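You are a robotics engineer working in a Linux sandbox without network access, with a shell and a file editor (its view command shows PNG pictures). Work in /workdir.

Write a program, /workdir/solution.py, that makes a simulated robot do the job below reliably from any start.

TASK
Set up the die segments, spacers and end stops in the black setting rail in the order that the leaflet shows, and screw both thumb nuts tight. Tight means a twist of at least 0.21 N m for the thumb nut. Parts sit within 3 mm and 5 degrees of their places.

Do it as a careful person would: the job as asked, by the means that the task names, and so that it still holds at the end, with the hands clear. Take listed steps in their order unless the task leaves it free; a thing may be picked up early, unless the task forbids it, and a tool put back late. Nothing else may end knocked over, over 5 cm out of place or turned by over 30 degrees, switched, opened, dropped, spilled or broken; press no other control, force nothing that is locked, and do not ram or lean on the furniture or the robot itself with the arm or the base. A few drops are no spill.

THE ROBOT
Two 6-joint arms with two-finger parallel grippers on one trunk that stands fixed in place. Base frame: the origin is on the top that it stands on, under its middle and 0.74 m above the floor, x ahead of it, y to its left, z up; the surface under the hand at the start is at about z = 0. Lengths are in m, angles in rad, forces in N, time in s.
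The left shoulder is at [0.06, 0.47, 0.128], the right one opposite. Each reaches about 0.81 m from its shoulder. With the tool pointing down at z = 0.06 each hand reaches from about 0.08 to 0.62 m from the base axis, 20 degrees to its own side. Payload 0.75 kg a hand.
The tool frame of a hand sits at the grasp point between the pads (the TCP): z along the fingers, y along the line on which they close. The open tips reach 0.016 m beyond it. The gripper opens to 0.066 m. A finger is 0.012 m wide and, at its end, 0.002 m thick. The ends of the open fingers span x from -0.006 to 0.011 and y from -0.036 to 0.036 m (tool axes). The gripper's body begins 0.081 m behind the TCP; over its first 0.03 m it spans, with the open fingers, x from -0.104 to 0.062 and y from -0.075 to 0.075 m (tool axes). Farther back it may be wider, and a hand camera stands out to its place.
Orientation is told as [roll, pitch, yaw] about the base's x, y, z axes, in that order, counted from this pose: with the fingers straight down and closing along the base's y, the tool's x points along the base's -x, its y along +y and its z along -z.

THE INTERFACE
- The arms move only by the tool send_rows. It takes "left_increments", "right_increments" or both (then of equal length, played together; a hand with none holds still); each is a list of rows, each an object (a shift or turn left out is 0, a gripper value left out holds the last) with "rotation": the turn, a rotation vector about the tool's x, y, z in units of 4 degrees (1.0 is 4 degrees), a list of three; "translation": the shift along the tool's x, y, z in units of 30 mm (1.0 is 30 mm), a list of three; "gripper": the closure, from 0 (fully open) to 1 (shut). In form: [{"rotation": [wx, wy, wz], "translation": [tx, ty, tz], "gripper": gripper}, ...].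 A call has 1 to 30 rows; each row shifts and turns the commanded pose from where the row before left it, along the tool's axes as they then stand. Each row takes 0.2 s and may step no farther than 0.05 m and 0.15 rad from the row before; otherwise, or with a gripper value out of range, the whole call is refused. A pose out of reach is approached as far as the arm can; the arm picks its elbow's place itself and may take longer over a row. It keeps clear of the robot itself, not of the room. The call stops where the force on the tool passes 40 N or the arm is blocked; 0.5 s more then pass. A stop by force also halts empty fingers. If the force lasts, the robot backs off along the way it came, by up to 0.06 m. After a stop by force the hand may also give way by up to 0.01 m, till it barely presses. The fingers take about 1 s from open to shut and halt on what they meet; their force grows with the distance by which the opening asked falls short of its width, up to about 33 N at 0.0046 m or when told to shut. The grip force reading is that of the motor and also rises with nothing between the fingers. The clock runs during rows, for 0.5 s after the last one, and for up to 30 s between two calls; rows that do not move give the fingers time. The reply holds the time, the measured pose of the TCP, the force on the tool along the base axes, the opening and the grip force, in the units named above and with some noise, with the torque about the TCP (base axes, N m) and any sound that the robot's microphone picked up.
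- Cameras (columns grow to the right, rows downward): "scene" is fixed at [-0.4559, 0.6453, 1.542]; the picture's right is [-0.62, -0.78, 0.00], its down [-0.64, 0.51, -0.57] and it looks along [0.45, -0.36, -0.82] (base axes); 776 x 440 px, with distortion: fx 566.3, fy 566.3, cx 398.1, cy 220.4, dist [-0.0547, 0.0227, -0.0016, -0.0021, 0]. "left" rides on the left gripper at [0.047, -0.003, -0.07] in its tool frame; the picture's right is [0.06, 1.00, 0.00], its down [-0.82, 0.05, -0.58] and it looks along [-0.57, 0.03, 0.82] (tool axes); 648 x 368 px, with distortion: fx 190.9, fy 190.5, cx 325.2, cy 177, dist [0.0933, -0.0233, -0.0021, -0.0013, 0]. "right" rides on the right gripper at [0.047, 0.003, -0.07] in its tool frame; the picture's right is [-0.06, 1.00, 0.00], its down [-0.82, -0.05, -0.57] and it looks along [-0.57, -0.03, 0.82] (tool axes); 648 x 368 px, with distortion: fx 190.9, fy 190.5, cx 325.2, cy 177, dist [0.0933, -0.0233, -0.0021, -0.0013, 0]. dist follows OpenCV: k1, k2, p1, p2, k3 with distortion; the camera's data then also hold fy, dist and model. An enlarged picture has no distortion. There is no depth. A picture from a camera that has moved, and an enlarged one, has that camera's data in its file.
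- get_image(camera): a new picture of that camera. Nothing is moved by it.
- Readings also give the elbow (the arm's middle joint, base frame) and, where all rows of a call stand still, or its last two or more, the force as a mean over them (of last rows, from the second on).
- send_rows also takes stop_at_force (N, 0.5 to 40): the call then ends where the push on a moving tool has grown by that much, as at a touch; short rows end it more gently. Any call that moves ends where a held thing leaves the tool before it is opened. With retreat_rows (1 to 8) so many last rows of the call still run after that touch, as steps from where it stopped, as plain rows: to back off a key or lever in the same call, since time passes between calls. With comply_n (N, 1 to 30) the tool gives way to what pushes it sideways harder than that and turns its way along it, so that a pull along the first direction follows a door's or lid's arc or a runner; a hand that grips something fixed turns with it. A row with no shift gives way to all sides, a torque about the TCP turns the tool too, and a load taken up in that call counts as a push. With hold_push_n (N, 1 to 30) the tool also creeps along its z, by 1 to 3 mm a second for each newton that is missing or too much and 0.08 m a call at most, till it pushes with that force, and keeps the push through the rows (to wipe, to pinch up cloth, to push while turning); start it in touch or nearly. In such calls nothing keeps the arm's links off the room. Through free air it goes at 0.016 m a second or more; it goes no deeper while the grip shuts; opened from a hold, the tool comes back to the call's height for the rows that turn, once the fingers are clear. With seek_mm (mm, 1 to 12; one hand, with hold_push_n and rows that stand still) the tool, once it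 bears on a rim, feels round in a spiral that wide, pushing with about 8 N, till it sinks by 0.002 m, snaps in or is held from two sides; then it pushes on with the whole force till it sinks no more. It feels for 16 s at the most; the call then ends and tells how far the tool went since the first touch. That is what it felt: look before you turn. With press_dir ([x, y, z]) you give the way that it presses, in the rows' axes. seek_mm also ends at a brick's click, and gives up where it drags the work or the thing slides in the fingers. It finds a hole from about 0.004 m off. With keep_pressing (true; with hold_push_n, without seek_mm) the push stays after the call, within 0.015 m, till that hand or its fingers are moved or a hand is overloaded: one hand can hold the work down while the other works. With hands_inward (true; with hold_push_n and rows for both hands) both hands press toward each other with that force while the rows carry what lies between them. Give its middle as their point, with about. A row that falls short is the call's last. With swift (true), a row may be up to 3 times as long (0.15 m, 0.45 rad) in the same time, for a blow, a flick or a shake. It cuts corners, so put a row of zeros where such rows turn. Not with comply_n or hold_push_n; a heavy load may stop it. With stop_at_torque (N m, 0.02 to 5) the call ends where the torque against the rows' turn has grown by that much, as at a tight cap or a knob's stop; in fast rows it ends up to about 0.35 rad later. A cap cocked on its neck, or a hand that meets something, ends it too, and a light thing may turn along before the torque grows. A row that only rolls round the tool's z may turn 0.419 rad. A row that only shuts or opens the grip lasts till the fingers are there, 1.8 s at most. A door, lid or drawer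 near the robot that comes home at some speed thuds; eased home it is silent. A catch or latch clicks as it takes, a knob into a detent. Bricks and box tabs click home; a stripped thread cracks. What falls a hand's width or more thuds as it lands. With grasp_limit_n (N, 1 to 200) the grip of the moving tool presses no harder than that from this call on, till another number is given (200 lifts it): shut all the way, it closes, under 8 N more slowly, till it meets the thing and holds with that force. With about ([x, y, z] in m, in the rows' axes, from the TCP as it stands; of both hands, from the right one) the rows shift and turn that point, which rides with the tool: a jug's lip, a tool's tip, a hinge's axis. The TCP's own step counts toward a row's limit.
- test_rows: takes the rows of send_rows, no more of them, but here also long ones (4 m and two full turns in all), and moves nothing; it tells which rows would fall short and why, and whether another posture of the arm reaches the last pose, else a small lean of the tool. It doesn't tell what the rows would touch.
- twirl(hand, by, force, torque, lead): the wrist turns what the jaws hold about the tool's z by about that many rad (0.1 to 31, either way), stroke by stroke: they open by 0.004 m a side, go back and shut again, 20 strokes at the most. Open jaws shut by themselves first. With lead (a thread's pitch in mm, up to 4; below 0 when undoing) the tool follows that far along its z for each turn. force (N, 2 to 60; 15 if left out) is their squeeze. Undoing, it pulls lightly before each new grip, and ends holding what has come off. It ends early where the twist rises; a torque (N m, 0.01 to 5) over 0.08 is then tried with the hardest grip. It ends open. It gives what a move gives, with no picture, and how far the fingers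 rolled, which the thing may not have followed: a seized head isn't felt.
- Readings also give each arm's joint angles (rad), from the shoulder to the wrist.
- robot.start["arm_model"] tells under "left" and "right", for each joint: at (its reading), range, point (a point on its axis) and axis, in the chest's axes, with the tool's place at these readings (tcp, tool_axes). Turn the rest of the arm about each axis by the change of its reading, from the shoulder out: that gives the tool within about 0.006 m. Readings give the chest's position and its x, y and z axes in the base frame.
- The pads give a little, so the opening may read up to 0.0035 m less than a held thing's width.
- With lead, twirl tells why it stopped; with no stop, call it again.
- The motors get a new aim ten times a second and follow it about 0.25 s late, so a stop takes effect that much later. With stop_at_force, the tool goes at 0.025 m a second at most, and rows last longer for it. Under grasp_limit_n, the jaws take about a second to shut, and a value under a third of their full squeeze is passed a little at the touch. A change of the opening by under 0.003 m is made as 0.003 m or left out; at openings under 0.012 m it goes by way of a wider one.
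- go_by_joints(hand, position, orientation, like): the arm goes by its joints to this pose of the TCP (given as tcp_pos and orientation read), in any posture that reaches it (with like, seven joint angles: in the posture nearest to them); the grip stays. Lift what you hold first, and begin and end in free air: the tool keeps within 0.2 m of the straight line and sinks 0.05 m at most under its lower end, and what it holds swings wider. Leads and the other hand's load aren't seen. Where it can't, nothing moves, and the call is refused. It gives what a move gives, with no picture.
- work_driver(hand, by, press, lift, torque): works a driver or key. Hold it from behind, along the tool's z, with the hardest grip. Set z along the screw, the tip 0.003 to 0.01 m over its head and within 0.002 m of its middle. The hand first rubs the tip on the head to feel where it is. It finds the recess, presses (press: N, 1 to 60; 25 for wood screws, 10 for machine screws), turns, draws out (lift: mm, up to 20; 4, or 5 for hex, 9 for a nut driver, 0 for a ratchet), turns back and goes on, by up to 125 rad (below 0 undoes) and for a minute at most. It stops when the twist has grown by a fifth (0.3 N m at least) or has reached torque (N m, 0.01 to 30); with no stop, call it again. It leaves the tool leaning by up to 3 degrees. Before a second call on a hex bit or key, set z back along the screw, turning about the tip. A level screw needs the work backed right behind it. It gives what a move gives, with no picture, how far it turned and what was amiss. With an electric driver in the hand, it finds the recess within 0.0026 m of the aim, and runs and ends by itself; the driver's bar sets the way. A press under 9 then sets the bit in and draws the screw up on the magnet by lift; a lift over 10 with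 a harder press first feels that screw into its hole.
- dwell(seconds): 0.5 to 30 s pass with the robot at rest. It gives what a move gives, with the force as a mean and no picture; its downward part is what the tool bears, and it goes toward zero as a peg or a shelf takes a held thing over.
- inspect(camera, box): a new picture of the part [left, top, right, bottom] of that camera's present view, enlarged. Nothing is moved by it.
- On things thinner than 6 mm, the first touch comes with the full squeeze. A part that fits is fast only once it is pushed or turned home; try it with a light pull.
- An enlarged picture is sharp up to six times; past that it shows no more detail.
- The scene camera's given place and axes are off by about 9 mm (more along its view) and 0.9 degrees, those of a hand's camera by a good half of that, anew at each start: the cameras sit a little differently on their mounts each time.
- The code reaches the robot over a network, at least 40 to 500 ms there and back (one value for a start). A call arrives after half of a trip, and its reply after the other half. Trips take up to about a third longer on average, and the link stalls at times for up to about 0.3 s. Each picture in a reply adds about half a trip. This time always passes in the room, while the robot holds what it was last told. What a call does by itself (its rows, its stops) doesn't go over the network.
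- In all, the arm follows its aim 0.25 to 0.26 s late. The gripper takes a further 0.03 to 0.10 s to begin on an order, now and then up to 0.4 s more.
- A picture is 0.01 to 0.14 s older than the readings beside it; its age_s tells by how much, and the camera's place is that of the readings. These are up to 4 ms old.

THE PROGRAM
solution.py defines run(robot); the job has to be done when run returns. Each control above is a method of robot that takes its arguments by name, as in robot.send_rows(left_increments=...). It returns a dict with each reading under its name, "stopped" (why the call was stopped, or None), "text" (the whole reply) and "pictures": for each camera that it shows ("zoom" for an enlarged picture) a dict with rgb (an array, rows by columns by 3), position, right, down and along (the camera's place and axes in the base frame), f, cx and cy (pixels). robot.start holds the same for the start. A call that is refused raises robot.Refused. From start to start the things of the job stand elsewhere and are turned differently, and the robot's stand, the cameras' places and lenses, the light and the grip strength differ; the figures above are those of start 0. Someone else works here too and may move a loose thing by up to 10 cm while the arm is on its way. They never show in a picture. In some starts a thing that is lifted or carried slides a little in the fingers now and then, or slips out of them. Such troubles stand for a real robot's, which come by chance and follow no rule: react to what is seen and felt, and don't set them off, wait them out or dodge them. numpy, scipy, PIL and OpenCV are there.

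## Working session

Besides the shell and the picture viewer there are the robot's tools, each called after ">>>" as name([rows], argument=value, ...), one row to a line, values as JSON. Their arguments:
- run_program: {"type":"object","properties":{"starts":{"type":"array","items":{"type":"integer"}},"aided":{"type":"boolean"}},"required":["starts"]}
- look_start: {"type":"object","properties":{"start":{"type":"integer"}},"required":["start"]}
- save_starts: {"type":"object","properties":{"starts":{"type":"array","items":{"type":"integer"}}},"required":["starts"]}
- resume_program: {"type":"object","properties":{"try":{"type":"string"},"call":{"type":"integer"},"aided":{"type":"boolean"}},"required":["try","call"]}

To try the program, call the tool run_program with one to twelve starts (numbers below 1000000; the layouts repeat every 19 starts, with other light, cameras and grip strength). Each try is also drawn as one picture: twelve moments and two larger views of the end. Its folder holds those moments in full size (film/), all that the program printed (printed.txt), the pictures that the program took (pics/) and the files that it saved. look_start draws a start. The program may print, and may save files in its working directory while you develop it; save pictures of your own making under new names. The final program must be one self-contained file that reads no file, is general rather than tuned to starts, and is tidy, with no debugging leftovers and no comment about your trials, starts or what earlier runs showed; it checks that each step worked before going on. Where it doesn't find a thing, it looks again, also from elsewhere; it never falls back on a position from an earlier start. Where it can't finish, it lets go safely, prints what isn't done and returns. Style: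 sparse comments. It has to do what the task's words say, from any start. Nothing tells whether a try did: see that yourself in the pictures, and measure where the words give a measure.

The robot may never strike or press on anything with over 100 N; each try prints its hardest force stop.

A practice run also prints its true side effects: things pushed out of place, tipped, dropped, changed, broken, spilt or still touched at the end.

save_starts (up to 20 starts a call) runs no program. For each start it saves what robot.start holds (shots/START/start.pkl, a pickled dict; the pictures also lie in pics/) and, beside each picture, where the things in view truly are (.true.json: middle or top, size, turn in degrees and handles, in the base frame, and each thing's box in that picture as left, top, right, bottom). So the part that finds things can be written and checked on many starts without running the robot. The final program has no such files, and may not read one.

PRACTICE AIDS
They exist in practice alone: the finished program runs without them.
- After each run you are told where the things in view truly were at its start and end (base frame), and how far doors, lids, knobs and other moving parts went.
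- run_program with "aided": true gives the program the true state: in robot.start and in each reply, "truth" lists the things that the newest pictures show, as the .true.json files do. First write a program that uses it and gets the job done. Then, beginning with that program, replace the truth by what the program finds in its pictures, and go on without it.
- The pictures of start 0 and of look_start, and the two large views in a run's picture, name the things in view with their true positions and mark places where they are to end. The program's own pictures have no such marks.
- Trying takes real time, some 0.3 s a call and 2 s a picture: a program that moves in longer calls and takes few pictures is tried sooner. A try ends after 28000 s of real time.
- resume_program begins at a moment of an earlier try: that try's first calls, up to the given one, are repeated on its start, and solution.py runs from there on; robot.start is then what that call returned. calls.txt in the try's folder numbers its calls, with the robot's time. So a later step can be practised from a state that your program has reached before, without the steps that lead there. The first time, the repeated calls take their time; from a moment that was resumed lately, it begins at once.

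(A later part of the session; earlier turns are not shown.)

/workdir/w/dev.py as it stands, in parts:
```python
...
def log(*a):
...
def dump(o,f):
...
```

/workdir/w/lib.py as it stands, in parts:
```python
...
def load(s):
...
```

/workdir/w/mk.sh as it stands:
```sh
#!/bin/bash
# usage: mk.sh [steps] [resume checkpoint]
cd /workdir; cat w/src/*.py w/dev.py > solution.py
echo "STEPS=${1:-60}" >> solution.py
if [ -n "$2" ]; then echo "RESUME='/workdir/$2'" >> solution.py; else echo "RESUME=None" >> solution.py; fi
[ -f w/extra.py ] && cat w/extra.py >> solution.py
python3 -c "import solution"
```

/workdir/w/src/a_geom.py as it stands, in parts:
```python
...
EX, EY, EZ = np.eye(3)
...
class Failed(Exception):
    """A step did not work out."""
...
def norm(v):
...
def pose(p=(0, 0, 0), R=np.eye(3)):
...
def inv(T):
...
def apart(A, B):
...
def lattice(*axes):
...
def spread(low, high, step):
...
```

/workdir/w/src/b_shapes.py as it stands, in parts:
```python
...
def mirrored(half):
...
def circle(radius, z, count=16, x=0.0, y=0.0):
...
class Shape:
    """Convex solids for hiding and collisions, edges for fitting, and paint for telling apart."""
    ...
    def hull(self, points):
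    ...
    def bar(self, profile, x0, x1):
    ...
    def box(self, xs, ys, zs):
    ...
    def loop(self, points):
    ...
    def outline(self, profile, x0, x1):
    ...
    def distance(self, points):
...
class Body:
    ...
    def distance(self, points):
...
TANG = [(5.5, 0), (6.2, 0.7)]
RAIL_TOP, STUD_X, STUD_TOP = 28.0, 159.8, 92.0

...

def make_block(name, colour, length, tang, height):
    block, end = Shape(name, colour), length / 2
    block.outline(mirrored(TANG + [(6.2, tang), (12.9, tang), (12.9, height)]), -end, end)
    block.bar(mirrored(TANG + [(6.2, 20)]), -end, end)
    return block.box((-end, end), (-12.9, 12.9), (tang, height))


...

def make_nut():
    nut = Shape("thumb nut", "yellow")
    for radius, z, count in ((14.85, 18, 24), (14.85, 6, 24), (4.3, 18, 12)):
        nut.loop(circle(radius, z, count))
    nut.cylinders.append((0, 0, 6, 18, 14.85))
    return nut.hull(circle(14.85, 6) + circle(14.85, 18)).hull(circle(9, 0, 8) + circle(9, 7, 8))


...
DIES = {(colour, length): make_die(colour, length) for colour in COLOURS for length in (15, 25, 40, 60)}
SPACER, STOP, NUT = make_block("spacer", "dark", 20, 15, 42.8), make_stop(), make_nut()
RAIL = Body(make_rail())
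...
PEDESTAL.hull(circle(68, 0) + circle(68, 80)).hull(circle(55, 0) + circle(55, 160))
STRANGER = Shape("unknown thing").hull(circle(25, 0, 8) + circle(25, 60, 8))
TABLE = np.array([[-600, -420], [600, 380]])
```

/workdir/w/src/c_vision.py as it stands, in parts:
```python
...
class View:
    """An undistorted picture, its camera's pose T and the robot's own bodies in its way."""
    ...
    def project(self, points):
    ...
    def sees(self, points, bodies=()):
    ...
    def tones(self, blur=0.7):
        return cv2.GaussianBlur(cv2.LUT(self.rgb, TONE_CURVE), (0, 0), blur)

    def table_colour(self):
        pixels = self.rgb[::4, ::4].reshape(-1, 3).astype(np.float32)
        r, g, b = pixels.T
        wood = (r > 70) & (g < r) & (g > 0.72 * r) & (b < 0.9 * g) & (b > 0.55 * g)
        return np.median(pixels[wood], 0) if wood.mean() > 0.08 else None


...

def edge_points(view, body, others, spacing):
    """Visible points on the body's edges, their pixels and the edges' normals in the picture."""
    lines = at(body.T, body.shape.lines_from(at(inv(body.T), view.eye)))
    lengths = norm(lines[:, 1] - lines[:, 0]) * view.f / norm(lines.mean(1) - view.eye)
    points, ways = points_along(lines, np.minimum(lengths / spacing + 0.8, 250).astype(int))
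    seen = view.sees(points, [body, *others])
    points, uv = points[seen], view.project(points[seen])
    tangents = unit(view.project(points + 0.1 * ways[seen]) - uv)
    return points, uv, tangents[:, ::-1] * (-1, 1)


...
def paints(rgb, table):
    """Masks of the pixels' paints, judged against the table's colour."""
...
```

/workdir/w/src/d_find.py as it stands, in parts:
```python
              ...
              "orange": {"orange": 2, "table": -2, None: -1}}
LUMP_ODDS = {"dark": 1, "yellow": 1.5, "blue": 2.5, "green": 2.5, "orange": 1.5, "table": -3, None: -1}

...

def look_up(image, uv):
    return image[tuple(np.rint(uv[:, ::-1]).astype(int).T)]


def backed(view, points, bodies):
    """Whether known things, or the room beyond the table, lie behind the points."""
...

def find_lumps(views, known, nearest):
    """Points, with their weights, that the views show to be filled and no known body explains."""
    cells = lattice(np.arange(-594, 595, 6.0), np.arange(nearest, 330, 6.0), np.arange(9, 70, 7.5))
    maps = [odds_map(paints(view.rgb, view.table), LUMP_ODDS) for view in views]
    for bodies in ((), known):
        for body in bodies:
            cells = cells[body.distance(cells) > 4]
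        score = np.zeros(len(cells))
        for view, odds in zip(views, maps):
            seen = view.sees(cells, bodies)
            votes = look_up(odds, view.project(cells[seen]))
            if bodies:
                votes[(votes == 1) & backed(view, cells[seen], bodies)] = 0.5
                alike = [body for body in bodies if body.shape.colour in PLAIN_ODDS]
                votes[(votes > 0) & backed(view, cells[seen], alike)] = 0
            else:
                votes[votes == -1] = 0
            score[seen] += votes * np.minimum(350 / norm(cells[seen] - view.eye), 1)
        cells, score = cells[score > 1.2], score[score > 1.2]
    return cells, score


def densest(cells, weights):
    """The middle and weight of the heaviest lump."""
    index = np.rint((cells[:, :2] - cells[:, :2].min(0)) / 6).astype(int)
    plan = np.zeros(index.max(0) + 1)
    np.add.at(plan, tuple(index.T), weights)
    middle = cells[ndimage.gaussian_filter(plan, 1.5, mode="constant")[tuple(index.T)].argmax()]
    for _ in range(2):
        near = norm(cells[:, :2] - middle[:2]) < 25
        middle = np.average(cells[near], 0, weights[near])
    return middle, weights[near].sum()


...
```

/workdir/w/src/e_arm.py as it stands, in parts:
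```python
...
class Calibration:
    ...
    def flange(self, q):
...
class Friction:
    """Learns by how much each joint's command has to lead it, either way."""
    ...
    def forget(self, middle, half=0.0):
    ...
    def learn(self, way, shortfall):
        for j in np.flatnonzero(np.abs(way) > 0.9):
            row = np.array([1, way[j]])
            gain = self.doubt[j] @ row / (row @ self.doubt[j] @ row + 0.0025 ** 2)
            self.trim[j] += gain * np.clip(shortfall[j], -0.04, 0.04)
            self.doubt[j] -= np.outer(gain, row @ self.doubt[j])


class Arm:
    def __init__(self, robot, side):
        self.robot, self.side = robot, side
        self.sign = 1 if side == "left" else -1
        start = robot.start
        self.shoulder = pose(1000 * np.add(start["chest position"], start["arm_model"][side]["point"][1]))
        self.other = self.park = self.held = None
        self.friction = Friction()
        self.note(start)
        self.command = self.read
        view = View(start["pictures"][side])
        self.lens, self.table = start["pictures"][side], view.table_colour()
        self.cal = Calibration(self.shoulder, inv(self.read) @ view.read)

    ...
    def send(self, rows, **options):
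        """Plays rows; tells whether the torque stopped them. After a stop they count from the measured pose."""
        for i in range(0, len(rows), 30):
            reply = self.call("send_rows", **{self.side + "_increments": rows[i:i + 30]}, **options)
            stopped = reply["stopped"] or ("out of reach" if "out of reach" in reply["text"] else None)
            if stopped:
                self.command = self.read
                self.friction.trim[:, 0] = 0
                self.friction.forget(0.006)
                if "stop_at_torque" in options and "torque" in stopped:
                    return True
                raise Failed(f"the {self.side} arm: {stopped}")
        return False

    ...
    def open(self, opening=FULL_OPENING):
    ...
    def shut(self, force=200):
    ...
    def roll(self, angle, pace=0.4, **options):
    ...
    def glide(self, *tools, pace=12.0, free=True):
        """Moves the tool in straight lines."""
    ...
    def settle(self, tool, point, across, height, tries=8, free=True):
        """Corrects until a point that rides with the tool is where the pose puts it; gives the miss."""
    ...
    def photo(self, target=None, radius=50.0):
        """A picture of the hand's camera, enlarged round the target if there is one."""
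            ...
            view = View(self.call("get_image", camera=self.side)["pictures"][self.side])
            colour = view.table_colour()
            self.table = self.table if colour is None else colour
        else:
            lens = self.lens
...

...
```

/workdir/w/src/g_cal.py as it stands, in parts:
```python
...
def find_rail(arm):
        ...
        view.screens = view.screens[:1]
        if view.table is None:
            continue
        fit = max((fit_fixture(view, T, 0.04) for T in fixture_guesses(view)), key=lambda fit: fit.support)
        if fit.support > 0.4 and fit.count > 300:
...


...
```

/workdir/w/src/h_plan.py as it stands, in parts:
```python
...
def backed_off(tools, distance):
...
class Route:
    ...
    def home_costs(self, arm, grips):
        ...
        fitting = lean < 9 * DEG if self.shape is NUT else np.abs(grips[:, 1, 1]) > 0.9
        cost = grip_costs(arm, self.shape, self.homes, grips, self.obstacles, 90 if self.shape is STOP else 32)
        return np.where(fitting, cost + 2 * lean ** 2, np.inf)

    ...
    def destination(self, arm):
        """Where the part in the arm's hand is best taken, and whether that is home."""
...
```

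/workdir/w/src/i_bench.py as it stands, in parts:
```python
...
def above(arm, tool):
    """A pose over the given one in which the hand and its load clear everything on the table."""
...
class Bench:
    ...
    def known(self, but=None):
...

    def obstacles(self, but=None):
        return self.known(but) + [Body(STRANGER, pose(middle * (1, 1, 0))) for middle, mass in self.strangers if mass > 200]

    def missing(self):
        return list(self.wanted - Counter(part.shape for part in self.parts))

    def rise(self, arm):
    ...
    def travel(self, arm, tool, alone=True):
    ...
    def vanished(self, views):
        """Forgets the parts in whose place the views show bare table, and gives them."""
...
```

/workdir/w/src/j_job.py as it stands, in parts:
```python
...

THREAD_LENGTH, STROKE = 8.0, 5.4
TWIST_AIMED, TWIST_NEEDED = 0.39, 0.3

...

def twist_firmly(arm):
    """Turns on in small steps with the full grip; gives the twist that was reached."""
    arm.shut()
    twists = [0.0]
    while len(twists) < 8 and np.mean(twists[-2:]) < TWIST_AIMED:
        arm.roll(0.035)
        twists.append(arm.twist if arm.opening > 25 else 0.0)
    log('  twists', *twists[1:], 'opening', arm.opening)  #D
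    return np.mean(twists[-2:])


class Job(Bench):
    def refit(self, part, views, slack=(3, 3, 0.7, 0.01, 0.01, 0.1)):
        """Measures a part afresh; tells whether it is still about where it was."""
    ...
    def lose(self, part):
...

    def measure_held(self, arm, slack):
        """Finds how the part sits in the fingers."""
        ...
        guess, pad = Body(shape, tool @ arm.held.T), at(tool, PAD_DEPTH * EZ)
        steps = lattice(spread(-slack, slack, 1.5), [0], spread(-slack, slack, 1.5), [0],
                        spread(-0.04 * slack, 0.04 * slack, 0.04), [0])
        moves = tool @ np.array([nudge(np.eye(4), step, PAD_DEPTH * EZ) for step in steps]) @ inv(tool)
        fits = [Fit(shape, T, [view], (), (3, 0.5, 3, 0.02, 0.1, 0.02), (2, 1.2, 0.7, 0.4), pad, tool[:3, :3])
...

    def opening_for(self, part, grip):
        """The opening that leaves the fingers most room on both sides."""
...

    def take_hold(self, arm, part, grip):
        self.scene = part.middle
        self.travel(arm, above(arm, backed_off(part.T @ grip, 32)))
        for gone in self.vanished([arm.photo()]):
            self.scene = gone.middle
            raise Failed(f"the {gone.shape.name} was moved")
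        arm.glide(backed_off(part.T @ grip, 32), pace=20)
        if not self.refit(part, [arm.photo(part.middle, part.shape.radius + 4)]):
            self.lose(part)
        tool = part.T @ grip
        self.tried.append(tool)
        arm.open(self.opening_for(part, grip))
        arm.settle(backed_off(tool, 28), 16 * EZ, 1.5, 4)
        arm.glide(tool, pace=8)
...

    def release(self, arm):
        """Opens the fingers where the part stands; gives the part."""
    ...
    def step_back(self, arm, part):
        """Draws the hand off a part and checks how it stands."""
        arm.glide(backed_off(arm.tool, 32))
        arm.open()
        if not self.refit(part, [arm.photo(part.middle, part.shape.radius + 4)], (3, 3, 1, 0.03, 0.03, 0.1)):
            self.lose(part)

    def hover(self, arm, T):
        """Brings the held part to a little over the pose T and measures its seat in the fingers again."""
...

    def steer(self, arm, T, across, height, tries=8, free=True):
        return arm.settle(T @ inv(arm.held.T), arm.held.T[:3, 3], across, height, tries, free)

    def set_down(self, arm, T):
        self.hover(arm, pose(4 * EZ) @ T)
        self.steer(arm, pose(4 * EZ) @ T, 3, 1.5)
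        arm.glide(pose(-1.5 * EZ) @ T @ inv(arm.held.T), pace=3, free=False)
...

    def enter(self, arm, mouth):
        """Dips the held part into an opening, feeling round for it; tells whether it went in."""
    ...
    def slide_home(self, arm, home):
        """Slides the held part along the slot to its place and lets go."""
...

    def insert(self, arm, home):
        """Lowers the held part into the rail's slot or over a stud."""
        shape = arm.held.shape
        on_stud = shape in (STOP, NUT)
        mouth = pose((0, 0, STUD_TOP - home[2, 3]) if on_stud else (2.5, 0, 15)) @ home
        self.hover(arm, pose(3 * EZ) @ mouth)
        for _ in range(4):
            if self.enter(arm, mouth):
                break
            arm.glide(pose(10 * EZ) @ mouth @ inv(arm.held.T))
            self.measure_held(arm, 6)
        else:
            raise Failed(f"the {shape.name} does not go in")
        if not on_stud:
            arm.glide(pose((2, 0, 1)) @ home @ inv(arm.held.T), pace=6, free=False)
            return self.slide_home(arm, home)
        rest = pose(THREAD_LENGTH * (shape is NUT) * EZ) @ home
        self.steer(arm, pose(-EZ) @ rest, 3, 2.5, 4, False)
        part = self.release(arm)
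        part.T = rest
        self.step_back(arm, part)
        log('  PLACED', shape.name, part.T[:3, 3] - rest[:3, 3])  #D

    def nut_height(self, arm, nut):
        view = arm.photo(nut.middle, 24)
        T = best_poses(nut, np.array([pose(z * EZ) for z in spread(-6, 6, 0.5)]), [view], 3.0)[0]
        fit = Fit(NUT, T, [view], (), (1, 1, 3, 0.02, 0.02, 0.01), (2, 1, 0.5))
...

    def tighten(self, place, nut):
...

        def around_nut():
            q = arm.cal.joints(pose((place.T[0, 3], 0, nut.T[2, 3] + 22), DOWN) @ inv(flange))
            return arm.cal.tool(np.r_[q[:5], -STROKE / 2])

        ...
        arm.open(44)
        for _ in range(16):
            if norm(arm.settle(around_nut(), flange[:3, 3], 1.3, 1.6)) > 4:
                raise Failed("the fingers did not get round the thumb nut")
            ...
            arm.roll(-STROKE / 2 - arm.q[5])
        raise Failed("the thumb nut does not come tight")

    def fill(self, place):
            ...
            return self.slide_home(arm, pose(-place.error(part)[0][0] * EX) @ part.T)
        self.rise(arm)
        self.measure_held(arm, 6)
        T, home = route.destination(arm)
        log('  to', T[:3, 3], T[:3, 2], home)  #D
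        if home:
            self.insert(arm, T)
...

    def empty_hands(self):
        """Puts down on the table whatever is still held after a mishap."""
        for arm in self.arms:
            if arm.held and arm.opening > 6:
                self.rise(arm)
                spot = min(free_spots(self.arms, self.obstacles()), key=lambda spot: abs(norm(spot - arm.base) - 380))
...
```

```bash
cd /workdir && export OMP_NUM_THREADS=1 OPENBLAS_NUM_THREADS=1; grep -h AUDIT runs/01[12]_start*/log.txt | cut -c1-120
cat > w/ed.py <<'EOF'
def sub(f,a,b,n=1):
    p='/workdir/w/src/'+f; s=open(p).read()
    assert s.count(a)==n,(f,a,s.count(a))
    open(p,'w').write(s.replace(a,b))
def between(f,a,b,new):
    p='/workdir/w/src/'+f; s=open(p).read()
    assert s.count(a)==1,(f,a,s.count(a))
    i=s.index(a); j=s.index(b,i+len(a)) if b else len(s)
    open(p,'w').write(s[:i]+new+s[j:])
EOF
cp -r w/src w/src_012
cat > /tmp/e1.py <<'EOF'
exec(open('/workdir/w/ed.py').read())
between('c_vision.py','    def table_colour(self):','\n\nTONE_CURVE','''    def table_colour(self, expected):
        """The bare table's colour; the expected one where too little of the table shows."""
        pixels = self.rgb[::4, ::4].reshape(-1, 3)
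        bare = paints(pixels, expected)["table"]
        return np.median(pixels[bare], 0) if bare.mean() > 0.08 else expected

    def commonest_colour(self, points):
        """The commonest light, warm colour that shows at the points."""
        pixels = look_up(self.rgb, self.project(points[self.sees(points)])).astype(np.float32)
        pixels = pixels[(pixels[:, 0] > 50) & (pixels[:, 2] < 0.93 * pixels[:, 1])]
        if not len(pixels):
            raise Failed("the table is not in view")
        return pixels[(norm(pixels[:, None] - pixels) < 12).sum(1).argmax()]
''')
sub('d_find.py','''def look_up(image, uv):
    return image[tuple(np.rint(uv[:, ::-1]).astype(int).T)]


''','')
sub('c_vision.py','''def edge_points(view''','''def look_up(image, uv):
    return image[tuple(np.rint(uv[:, ::-1]).astype(int).T)]


def edge_points(view''')
sub('e_arm.py','''        self.lens, self.table = start["pictures"][side], view.table_colour()
''','''        self.lens = start["pictures"][side]
        self.table = view.commonest_colour(lattice(spread(150, 480, 12), spread(-500, 500, 12), [0]))
''')
sub('e_arm.py','''            colour = view.table_colour()
            self.table = self.table if colour is None else colour
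''','''            self.table = view.table_colour(self.table)
''')
between('b_shapes.py','def make_block(','def make_nut','''def make_spacer():
    spacer = Shape("spacer")
    spacer.outline(mirrored(TANG + [(6.2, 15), (12.9, 15), (12.9, 42.8)]), -10, 10)
    return spacer.bar(mirrored(TANG + [(6.2, 20)]), -10, 10).box((-10, 10), (-12.9, 12.9), (15, 42.8))


def make_stop():
    stop = Shape("end stop", "orange")
    block, foot = mirrored([(12.9, FOOT_HEIGHT), (12.9, 53.9)]), mirrored(TANG + [(6.2, FOOT_HEIGHT)])
    for profile, x0, x1 in ((block, -18, 18), (foot, -17, -7.3), (foot, 7.3, 17)):
        stop.bar(profile, x0, x1).outline(profile, x0, x1)
    for z in (FOOT_HEIGHT, 53.9):
        stop.loop(circle(4.8, z))
    return stop


''')
sub('b_shapes.py','make_block("spacer", "dark", 20, 15, 42.8)','make_spacer()')
sub('b_shapes.py','RAIL_TOP, STUD_X, STUD_TOP = 28.0, 159.8, 92.0','STUD_X, STUD_TOP, FOOT_HEIGHT = 159.8, 92.0, 8.0')
EOF
python3 /tmp/e1.py; grep -n RAIL_TOP w/src/*.py
cat > /tmp/t.py <<'EOF'
exec(open('/workdir/w/lib.py').read())
for f in sorted(glob.glob('/workdir/shots/*/start.pkl'),key=lambda f:int(f.split('/')[-2])):
    S=pickle.load(open(f,'rb')); o=[]
    for side in ('left','right'):
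        v=View(S['pictures'][side]); c=v.commonest_colour(lattice(spread(150, 480, 12), spread(-500, 500, 12), [0])); d=v.table_colour(c)
        o+=[c,d,round(paints(v.rgb,d)['table'].mean(),2)]
    print(f.split('/')[-2],*o)
EOF
python3 /tmp/t.py
```

```text
 687  1092   AUDIT [1.1 0.3 0.8 -0.1 -0.2 0.1 0.1 0.1 -0.3 -0.7 0. -0. -0.4 0.2 0.6]
 717  1032   AUDIT [-0.5 0.1 -0.9 -1. -1.7 -1.7 -1.6 -1.8 -0.5 -0.4 -0.2 -0.2 -0.5 0.8 0.1]
 638   881   AUDIT [-1. -0.3 -0.8 -1. -1.5 -1.3 -1.5 -1.7 -1.9 -1.3 0.2 -0. -0.2 0.7 -0.8]
 667   908   AUDIT [-1. -0.3 -0.6 -1.1 -1.6 -1.3 -0.9 -1.9 0.4 0. 0.5 -0.1 -0.2 1. -0.8]
 699   937   AUDIT [-0.9 -0.3 -0.7 -1.1 -1.7 -1. -1.5 0.3 0.6 0.2 0.6 0. -0.2 1. -0.9]
 628   887   AUDIT [-0.6 0. 0.2 0.2 -0. 0. -0.4 -0.6 -1. -0.6 -0.4 -1.3 -0.7 0.6 0.3]
 648   890   AUDIT [-0.5 0.2 -0.7 -0.8 -1. -1.4 -1.2 -1.4 -0.9 -1. -1.2 0.5 0.7 -0.8 0.1]
0 [163. 143. 107.] [162. 141. 108.] 0.34 [179. 157. 121.] [179. 156. 121.] 0.33
1 [116. 103.  81.] [118. 105.  82.] 0.27 [149. 135. 107.] [147. 134. 107.] 0.26
2 [169. 145. 106.] [155. 132.  98.] 0.29 [160. 134. 100.] [157. 131.  97.] 0.27
3 [124. 106.  77.] [128. 110.  79.] 0.3 [139. 119.  85.] [142. 121.  86.] 0.34
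4 [177. 156. 120.] [170. 151. 115.] 0.27 [186. 159. 118.] [183. 157. 116.] 0.27
5 [123. 108.  83.] [121. 106.  80.] 0.3 [118. 125. 106.] [116. 122. 104.] 0.27
6 [128. 116.  88.] [126. 112.  86.] 0.26 [143. 125.  92.] [140. 122.  90.] 0.26
7 [150. 134. 104.] [149. 132. 103.] 0.28 [135. 122.  95.] [138. 124.  96.] 0.29
8 [153. 136. 105.] [153. 134. 104.] 0.3 [140. 127.  98.] [138. 125.  96.] 0.32
9 [174. 151. 119.] [172. 148. 116.] 0.29 [175. 146. 113.] [179. 150. 118.] 0.32
10 [118. 101.  78.] [120. 103.  80.] 0.31 [123. 102.  75.] [129. 109.  80.] 0.26
11 [159. 141. 102.] [158. 141. 101.] 0.29 [153. 137.  97.] [153. 135.  98.] 0.25
12 [156. 135. 105.] [146. 128. 100.] 0.27 [137. 123.  98.] [136. 122.  97.] 0.28
13 [154. 148. 121.] [148. 144. 116.] 0.3 [173. 163. 129.] [175. 164. 130.] 0.28
14 [137. 119.  89.] [132. 115.  86.] 0.26 [126. 111.  81.] [126. 111.  81.] 0.26
15 [148. 133. 103.] [147. 133. 104.] 0.3 [169. 152. 120.] [171. 153. 121.] 0.31
16 [158. 133.  94.] [150. 126.  90.] 0.22 [175. 152. 110.] [175. 153. 111.] 0.2
17 [179. 157. 115.] [179. 157. 115.] 0.31 [148. 132.  98.] [149. 130.  97.] 0.29
18 [165. 146. 107.] [160. 140. 103.] 0.27 [141. 123.  89.] [131. 114.  83.] 0.23
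19 [134. 122.  98.] [129. 118.  94.] 0.27 [136. 124.  96.] [137. 124.  95.] 0.33
```

```bash
cd /workdir && export OMP_NUM_THREADS=1 OPENBLAS_NUM_THREADS=1
cat > /tmp/t.py <<'EOF'
exec(open('/workdir/w/lib.py').read())
o=[]
for f in sorted(glob.glob('/workdir/shots/*/start.pkl'),key=lambda f:int(f.split('/')[-2])):
    S=pickle.load(open(f,'rb'))
    for side in ('left','right'):
        v=View(S['pictures'][side]); c=v.commonest_colour(lattice(spread(150, 480, 12), spread(-500, 500, 12), [0])); d=v.table_colour(c)
        P=lattice(spread(100, 400, 10), spread(-400, 400, 10), [0]); px=look_up(v.rgb,v.project(P[v.sees(P)])).astype(float)
        br=px[px.sum(1)>=np.median(px.sum(1))]
        m=np.median(br,0)
        o.append((len(px),round(paints(px,d)['table'].mean(),2),round(paints(br,d)['table'].mean(),2),*(m/d).round(2)))
o=np.array(o); print(o.min(0),o.max(0),np.ptp(o[:,3:],axis=1).max())
EOF
python3 /tmp/t.py
```

```text
[263.    0.4   0.7   0.8   0.9   0.9] [1596.     0.8    1.     1.1    1.1    1.1] 0.12
```

```bash
cd /workdir && export OMP_NUM_THREADS=1 OPENBLAS_NUM_THREADS=1
cat > /tmp/t.py <<'EOF'
exec(open('/workdir/w/lib.py').read())
np.set_printoptions(precision=2)
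for f in sorted(glob.glob('/workdir/shots/*/start.pkl'),key=lambda f:int(f.split('/')[-2])):
    S=pickle.load(open(f,'rb'))
    for side in ('left','right'):
        v=View(S['pictures'][side]); c=v.commonest_colour(lattice(spread(150, 480, 12), spread(-500, 500, 12), [0])); d=v.table_colour(c)
        P=lattice(spread(100, 400, 12), spread(-400, 400, 12), [0]); px=look_up(v.rgb,v.project(P[v.sees(P)])).astype(float)
        br=px[px.sum(1)>=np.median(px.sum(1))]
        m=np.median(br,0)
        if np.ptp(m/d)>.03: print(f,side,c,d,m,v.table_colour(m))
EOF
python3 /tmp/t.py; ls shots/5/pics
```

```text
/workdir/shots/0/start.pkl right [179. 157. 121.] [179. 156. 121.] [165. 148. 120.] [178. 156. 121.]
/workdir/shots/1/start.pkl left [116. 103.  81.] [118. 105.  82.] [111. 100.  85.] [117. 104.  82.]
/workdir/shots/2/start.pkl right [160. 134. 100.] [157. 131.  97.] [152. 130. 102.] [157. 130.  97.]
/workdir/shots/3/start.pkl left [124. 106.  77.] [128. 110.  79.] [122. 106.  80.] [128. 110.  79.]
/workdir/shots/3/start.pkl right [139. 119.  85.] [142. 121.  86.] [141. 121.  90.] [142. 121.  86.]
/workdir/shots/4/start.pkl right [186. 159. 118.] [183. 157. 116.] [163. 140. 115.] [181. 156. 116.]
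/workdir/shots/5/start.pkl left [123. 108.  83.] [121. 106.  80.] [112.  98.  80.] [121. 105.  80.]
/workdir/shots/5/start.pkl right [118. 125. 106.] [116. 122. 104.] [106. 112. 100.] [116. 122. 104.]
/workdir/shots/6/start.pkl left [128. 116.  88.] [126. 112.  86.] [115. 106.  86.] [125. 112.  86.]
/workdir/shots/6/start.pkl right [143. 125.  92.] [140. 122.  90.] [132. 118.  94.] [139. 121.  89.]
/workdir/shots/7/start.pkl left [150. 134. 104.] [149. 132. 103.] [144. 127. 104.] [149. 132. 103.]
/workdir/shots/7/start.pkl right [135. 122.  95.] [138. 124.  96.] [136. 123.  99.] [138. 124.  96.]
/workdir/shots/8/start.pkl left [153. 136. 105.] [153. 134. 104.] [141. 124. 101.] [152. 134. 104.]
/workdir/shots/9/start.pkl left [174. 151. 119.] [172. 148. 116.] [168. 145. 118.] [172. 148. 115.]
/workdir/shots/10/start.pkl left [118. 101.  78.] [120. 103.  80.] [117. 101.  83.] [120. 103.  80.]
/workdir/shots/10/start.pkl right [123. 102.  75.] [129. 109.  80.] [119. 102.  81.] [129. 108.  79.]
/workdir/shots/11/start.pkl left [159. 141. 102.] [158. 141. 101.] [147. 129. 100.] [158. 140. 101.]
/workdir/shots/11/start.pkl right [153. 137.  97.] [153. 135.  98.] [145. 131.  98.] [153. 135.  98.]
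/workdir/shots/12/start.pkl left [156. 135. 105.] [146. 128. 100.] [128. 114.  95.] [146. 127.  99.]
/workdir/shots/12/start.pkl right [137. 123.  98.] [136. 122.  97.] [122. 111.  94.] [136. 122.  97.]
/workdir/shots/13/start.pkl left [154. 148. 121.] [148. 144. 116.] [137. 134. 115.] [148. 143. 116.]
/workdir/shots/13/start.pkl right [173. 163. 129.] [175. 164. 130.] [159. 154. 131.] [175. 164. 130.]
/workdir/shots/14/start.pkl left [137. 119.  89.] [132. 115.  86.] [125.5 109.5  88. ] [132. 114.  86.]
/workdir/shots/14/start.pkl right [126. 111.  81.] [126. 111.  81.] [117. 107.  83.] [125. 110.  81.]
/workdir/shots/15/start.pkl left [148. 133. 103.] [147. 133. 104.] [147. 133. 109.] [147. 132. 103.]
/workdir/shots/15/start.pkl right [169. 152. 120.] [171. 153. 121.] [157.5 143.  121. ] [170. 153. 121.]
/workdir/shots/16/start.pkl left [158. 133.  94.] [150. 126.  90.] [151.  128.   94.5] [150. 126.  90.]
/workdir/shots/17/start.pkl left [179. 157. 115.] [179. 157. 115.] [174. 152. 117.] [178. 157. 115.]
/workdir/shots/17/start.pkl right [148. 132.  98.] [149. 130.  97.] [142. 127.  99.] [148. 130.  97.]
/workdir/shots/18/start.pkl left [165. 146. 107.] [160. 140. 103.] [146. 126.  98.] [160. 140. 103.]
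/workdir/shots/18/start.pkl right [141. 123.  89.] [131. 114.  83.] [110.  98.  79.] [129. 112.  82.]
/workdir/shots/19/start.pkl left [134. 122.  98.] [129. 118.  94.] [112. 103.  91.] [128. 117.  94.]
/workdir/shots/19/start.pkl right [136. 124.  96.] [137. 124.  95.] [136. 124. 100.] [137. 124.  95.]
000_left.json
000_left.png
000_left.true.json
000_right.json
000_right.png
000_right.true.json
000_scene.json
000_scene.png
000_scene.true.json
```

```bash
cd /workdir && export OMP_NUM_THREADS=1 OPENBLAS_NUM_THREADS=1
cat > /tmp/e2.py <<'EOF'
exec(open('/workdir/w/ed.py').read())
between('c_vision.py','    def commonest_colour(','\n\nTONE_CURVE','''    def warm_colour(self, points):
        """The typical colour of the warmest third of the points."""
        pixels = look_up(self.rgb, self.project(points[self.sees(points)])).astype(np.float32)
        warmth = pixels[:, :2].sum(1) / (pixels[:, 2] + 20)
        return np.median(pixels[warmth >= np.percentile(warmth, 67)], 0)
''')
sub('e_arm.py','view.commonest_colour(lattice(spread(150, 480, 12), spread(-500, 500, 12), [0]))','view.warm_colour(lattice(spread(100, 450, 10), spread(-500, 500, 10), [0]))')
sub('g_cal.py','''        if view.table is None:
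            continue
''','')
EOF
cat > /tmp/t0.py <<'EOF'
exec(open('/workdir/w/lib.py').read())
D={}
for f in sorted(glob.glob('/workdir/shots/*/start.pkl')):
    S=pickle.load(open(f,'rb'))
    for side in ('left','right'):
        v=View(S['pictures'][side]); D[f,side]=v.table_colour(v.commonest_colour(lattice(spread(150, 480, 12), spread(-500, 500, 12), [0])))
pickle.dump(D,open('/tmp/D.pk','wb'))
EOF
python3 /tmp/t0.py; python3 /tmp/e2.py
cat > /tmp/t.py <<'EOF'
exec(open('/workdir/w/lib.py').read())
np.set_printoptions(precision=2); o=[]
for (f,side),d in pickle.load(open('/tmp/D.pk','rb')).items():
    v=View(pickle.load(open(f,'rb'))['pictures'][side]); m=v.warm_colour(lattice(spread(100, 450, 10), spread(-500, 500, 10), [0])); o.append(m/d)
o=np.array(o); print(o.min(0),o.max(0),np.ptp(o,axis=1).max())
EOF
python3 /tmp/t.py
```

```text
[0.98 0.96 0.96] [1.06 1.07 1.07] 0.021996124031007702
```

```bash
cd /workdir && export OMP_NUM_THREADS=1 OPENBLAS_NUM_THREADS=1
cat > /tmp/e3.py <<'EOF'
exec(open('/workdir/w/ed.py').read())
# friction
sub('e_arm.py','''            self.trim[j] += gain * np.clip(shortfall[j], -0.04, 0.04)
''','''            self.trim[j] = np.clip(self.trim[j] + gain * shortfall[j], (-0.035, -0.012), (0.035, 0.015))
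''')
sub('e_arm.py','''                self.friction.trim[:, 0] = 0
                self.friction.forget(0.006)
                if "stop_at_torque" in options and "torque" in stopped:
                    return True
''','''                if "stop_at_torque" in options and "torque" in stopped:
                    return True
''')
# lumps
between('d_find.py','def find_lumps(','def densest','''def find_lumps(views, known, nearest):
    """Points, with their weights, that the views show to be filled and no known body explains."""
    cells = lattice(np.arange(-594, 595, 6.0), np.arange(nearest, 330, 6.0), np.arange(9, 100, 7.5))
    cells = cells[(cells[:, 2] < 70) | (np.abs(cells[:, 1]) < 72)]
    masks = [paints(view.rgb, view.table) for view in views]
    for bodies in ((), known):
        for body in bodies:
            cells = cells[body.distance(cells) > 4]
        score = np.zeros(len(cells))
        for view, mask in zip(views, masks):
            seen = view.sees(cells, bodies)
            points, uv = cells[seen], view.project(cells[seen])
            votes = np.full(len(points), -1.0 if bodies else 0.0)
            for paint, odds in LUMP_ODDS.items():
                shows = look_up(mask[paint], uv)
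                alike = [body for body in bodies if paint in (body.shape.colour, body.shape.band)]
                votes[shows] = odds
                if bodies and paint == "dark":
                    votes[shows] /= 1 + backed(view, points[shows], bodies)
                if bodies and paint != "table":
                    votes[shows] *= ~backed(view, points[shows], alike)
            score[seen] += votes * np.minimum(350 / norm(points - view.eye), 1)
        cells, score = cells[score > 1.2], score[score > 1.2]
    return cells, score


''')
sub('d_find.py','LUMP_ODDS = {"dark": 1, "yellow": 1.5, "blue": 2.5, "green": 2.5, "orange": 1.5, "table": -3, None: -1}','LUMP_ODDS = {"table": -3, "dark": 1, "yellow": 1.5, "blue": 2.5, "green": 2.5, "orange": 1.5}')
# keep-out
sub('b_shapes.py','STRANGER = Shape','KEEP_OUT = Shape("room that an arm keeps round its base").hull(circle(106, 0, 24) + circle(106, 82, 24))\nSTRANGER = Shape')
between('i_bench.py','    def obstacles(self, but=None):','    def missing','''    def obstacles(self, but=None):
        return (self.known(but) + [Body(KEEP_OUT, pose(arm.base * (1, 1, 0))) for arm in self.arms]
                + [Body(STRANGER, pose(middle * (1, 1, 0))) for middle, mass in self.strangers if mass > 200])

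''')
# picking
between('j_job.py','    def take_hold(','        arm.settle(backed_off(tool, 28)','''    def take_hold(self, arm, part, grip):
        self.scene = part.middle
        self.tried.append(part.T @ grip)
        self.travel(arm, above(arm, backed_off(part.T @ grip, 32)))
        for gone in self.vanished([arm.photo()]):
            self.scene = gone.middle
            raise Failed(f"the {gone.shape.name} was moved")
        arm.open(self.opening_for(part, grip))
        arm.glide(backed_off(part.T @ grip, 32), pace=20)
        if not self.refit(part, [arm.photo(part.middle, part.shape.radius + 4)]):
            self.lose(part)
        tool = part.T @ grip
''')
sub('j_job.py','''        arm.glide(backed_off(arm.tool, 32))
        arm.open()
''','''        arm.glide(backed_off(arm.tool, 32))
''')
between('j_job.py','    def hover(self','    def steer','''    def carry(self, arm, route):
        """Takes the held part to just over its destination, planning anew if it slides in the fingers."""
        self.rise(arm)
        self.measure_held(arm)
        for _ in range(3):
            T, home = route.destination(arm)
            log('  to', T[:3, 3], T[:3, 2], home)  #D
            gate = pose(SLOT_LEAD * (home and arm.held.shape not in (STOP, NUT)) * EX) @ T
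            gate[2, 3] = {STOP: STUD_TOP + 10, NUT: STUD_TOP + 14}.get(arm.held.shape, 86) if home else T[2, 3] + 16
            self.scene, seat = T[:3, 3], arm.held.T
            self.travel(arm, above(arm, gate @ inv(seat)))
            arm.glide(gate @ inv(seat), pace=16)
            self.measure_held(arm)
            if norm(apart(inv(arm.held.T), inv(seat)) / (3, 3, 3, 0.09, 0.09, 0.09)) < 1:
                break
        self.steer(arm, gate, 1.5 if home else 3, 4)
        return T, home

''')
sub('j_job.py','        self.hover(arm, pose(4 * EZ) @ T)\n','')
sub('j_job.py','def measure_held(self, arm, slack):','def measure_held(self, arm):')
sub('j_job.py','''        steps = lattice(spread(-slack, slack, 1.5), [0], spread(-slack, slack, 1.5), [0],
                        spread(-0.04 * slack, 0.04 * slack, 0.04), [0])
''','''        steps = lattice(spread(-6, 6, 1.5), [0], spread(-6, 9, 1.5), [0], spread(-0.36, 0.36, 0.04), [0])
''')
between('j_job.py','    def insert(self','    def nut_height','''    def insert(self, arm, home):
        """Lowers the held part into the rail's slot or over a stud."""
        shape = arm.held.shape
        on_stud = shape in (STOP, NUT)
        mouth = pose((STUD_TOP - home[2, 3] - FOOT_HEIGHT * (shape is STOP)) * EZ if on_stud else (SLOT_LEAD, 0, 15)) @ home
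        for _ in range(4):
            arm.glide(pose(6 * EZ) @ mouth @ inv(arm.held.T))
            if self.enter(arm, mouth):
                break
            arm.glide(pose(12 * EZ) @ mouth @ inv(arm.held.T))
            self.measure_held(arm)
        else:
            raise Failed(f"the {shape.name} does not go in")
        if not on_stud:
            arm.glide(pose((3, 0, 1)) @ home @ inv(arm.held.T), pace=6, free=False)
            return self.slide_home(arm, home)
        rest = pose(THREAD_LENGTH * (shape is NUT) * EZ) @ home
        miss = self.steer(arm, pose(-EZ) @ rest, 3, 2.5, 4, False)
        if norm(miss[:2]) > 7:
            raise Failed(f"the {shape.name} is not on its stud")
        part = self.release(arm)
        part.T = rest
        self.step_back(arm, part)
        log('  PLACED', shape.name, part.T[:3, 3] - rest[:3, 3])  #D

''')
between('j_job.py','        for _ in range(16):\n            if norm(arm.settle(around_nut()','        raise Failed("the thumb nut does not come tight")','''        seated, enough = False, TWIST_AIMED - 0.03
        for _ in range(20):
            if norm(arm.settle(around_nut(), flange[:3, 3], 0.8 if seated else 1.3, 1.6)) > 4:
                raise Failed("the fingers did not get round the thumb nut")
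            nut.T = pose((place.T[0, 3], 0, self.nut_height(arm, nut)))
            left = nut.T[2, 3] - place.T[2, 3]
            if seated and left < 1.7:
                twist = twist_firmly(arm)
                place.tight, seated = twist > enough, twist > 0.18
                enough = max(enough - 0.03 * seated, TWIST_NEEDED)
            else:
                squeeze, pace = (14, 0.4) if left > 2.2 else (22, 0.19)
                arm.shut(squeeze)
                seated = arm.roll(STROKE, pace, stop_at_torque=0.15) or left < 0.5
                log('  stroke', left, seated, arm.q[5], arm.twist, arm.opening)  #D
            arm.open(44)
            if place.tight:
                return self.step_back(arm, nut)
            arm.roll(-STROKE / 2 - arm.q[5])
''')
sub('j_job.py','nut.T[2, 3] + 22)','nut.T[2, 3] + 20.5)')
between('j_job.py','def twist_firmly','class Job','''def twist_firmly(arm):
    """Turns on in small steps with the full grip; gives the twist that was held over two steps."""
    arm.shut()
    twists, reached = [0.0], 0.0
    while len(twists) < 8 and reached < TWIST_AIMED and twists[-1] > reached - 0.12 and arm.opening > 25:
        arm.roll(0.035)
        twists.append(arm.twist if arm.opening > 25 else 0.0)
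        reached = max(reached, np.mean(twists[-2:]))
    log('  twists', *twists[1:], 'opening', arm.opening)  #D
    return reached


''')
sub('j_job.py','''        self.rise(arm)
        self.measure_held(arm, 6)
        T, home = route.destination(arm)
        log('  to', T[:3, 3], T[:3, 2], home)  #D
        if home:''','''        T, home = self.carry(arm, route)
        if home:''')
sub('j_job.py','THREAD_LENGTH, STROKE = 8.0, 5.4','SLOT_LEAD, THREAD_LENGTH, STROKE = 5.0, 8.0, 5.4')
sub('j_job.py','TWIST_AIMED, TWIST_NEEDED = 0.39, 0.3','TWIST_AIMED, TWIST_NEEDED = 0.4, 0.29')
sub('j_job.py','''        for arm in self.arms:
            if arm.held and arm.opening > 6:''','''        for arm in self.arms:
            arm.friction = Friction()
            if arm.held and arm.opening > 6:''')
sub('h_plan.py','90 if self.shape is STOP else 32','32 if self.shape is NUT else 85')
EOF
python3 /tmp/e3.py && w/mk.sh 120 && grep -n "hover\|measure_held" w/src/*.py
```

```text
w/src/j_job.py:70:    def measure_held(self, arm):
w/src/j_job.py:140:        self.measure_held(arm)
w/src/j_job.py:149:            self.measure_held(arm)
w/src/j_job.py:202:            self.measure_held(arm)
```

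```bash
cd /workdir && cat > /tmp/e4.py <<'EOF'
exec(open('/workdir/w/ed.py').read())
sub('e_arm.py','''                if "stop_at_torque" in options and "torque" in stopped:
''','''                self.friction.trim[:, 0] = 0
                self.friction.forget(0.006)
                if "stop_at_torque" in options and "torque" in stopped:
''')
sub('j_job.py','if seated and left < 1.7:','if seated and left < 2.5:')
EOF
python3 /tmp/e4.py && w/mk.sh 120
```

```text
(no output)
```

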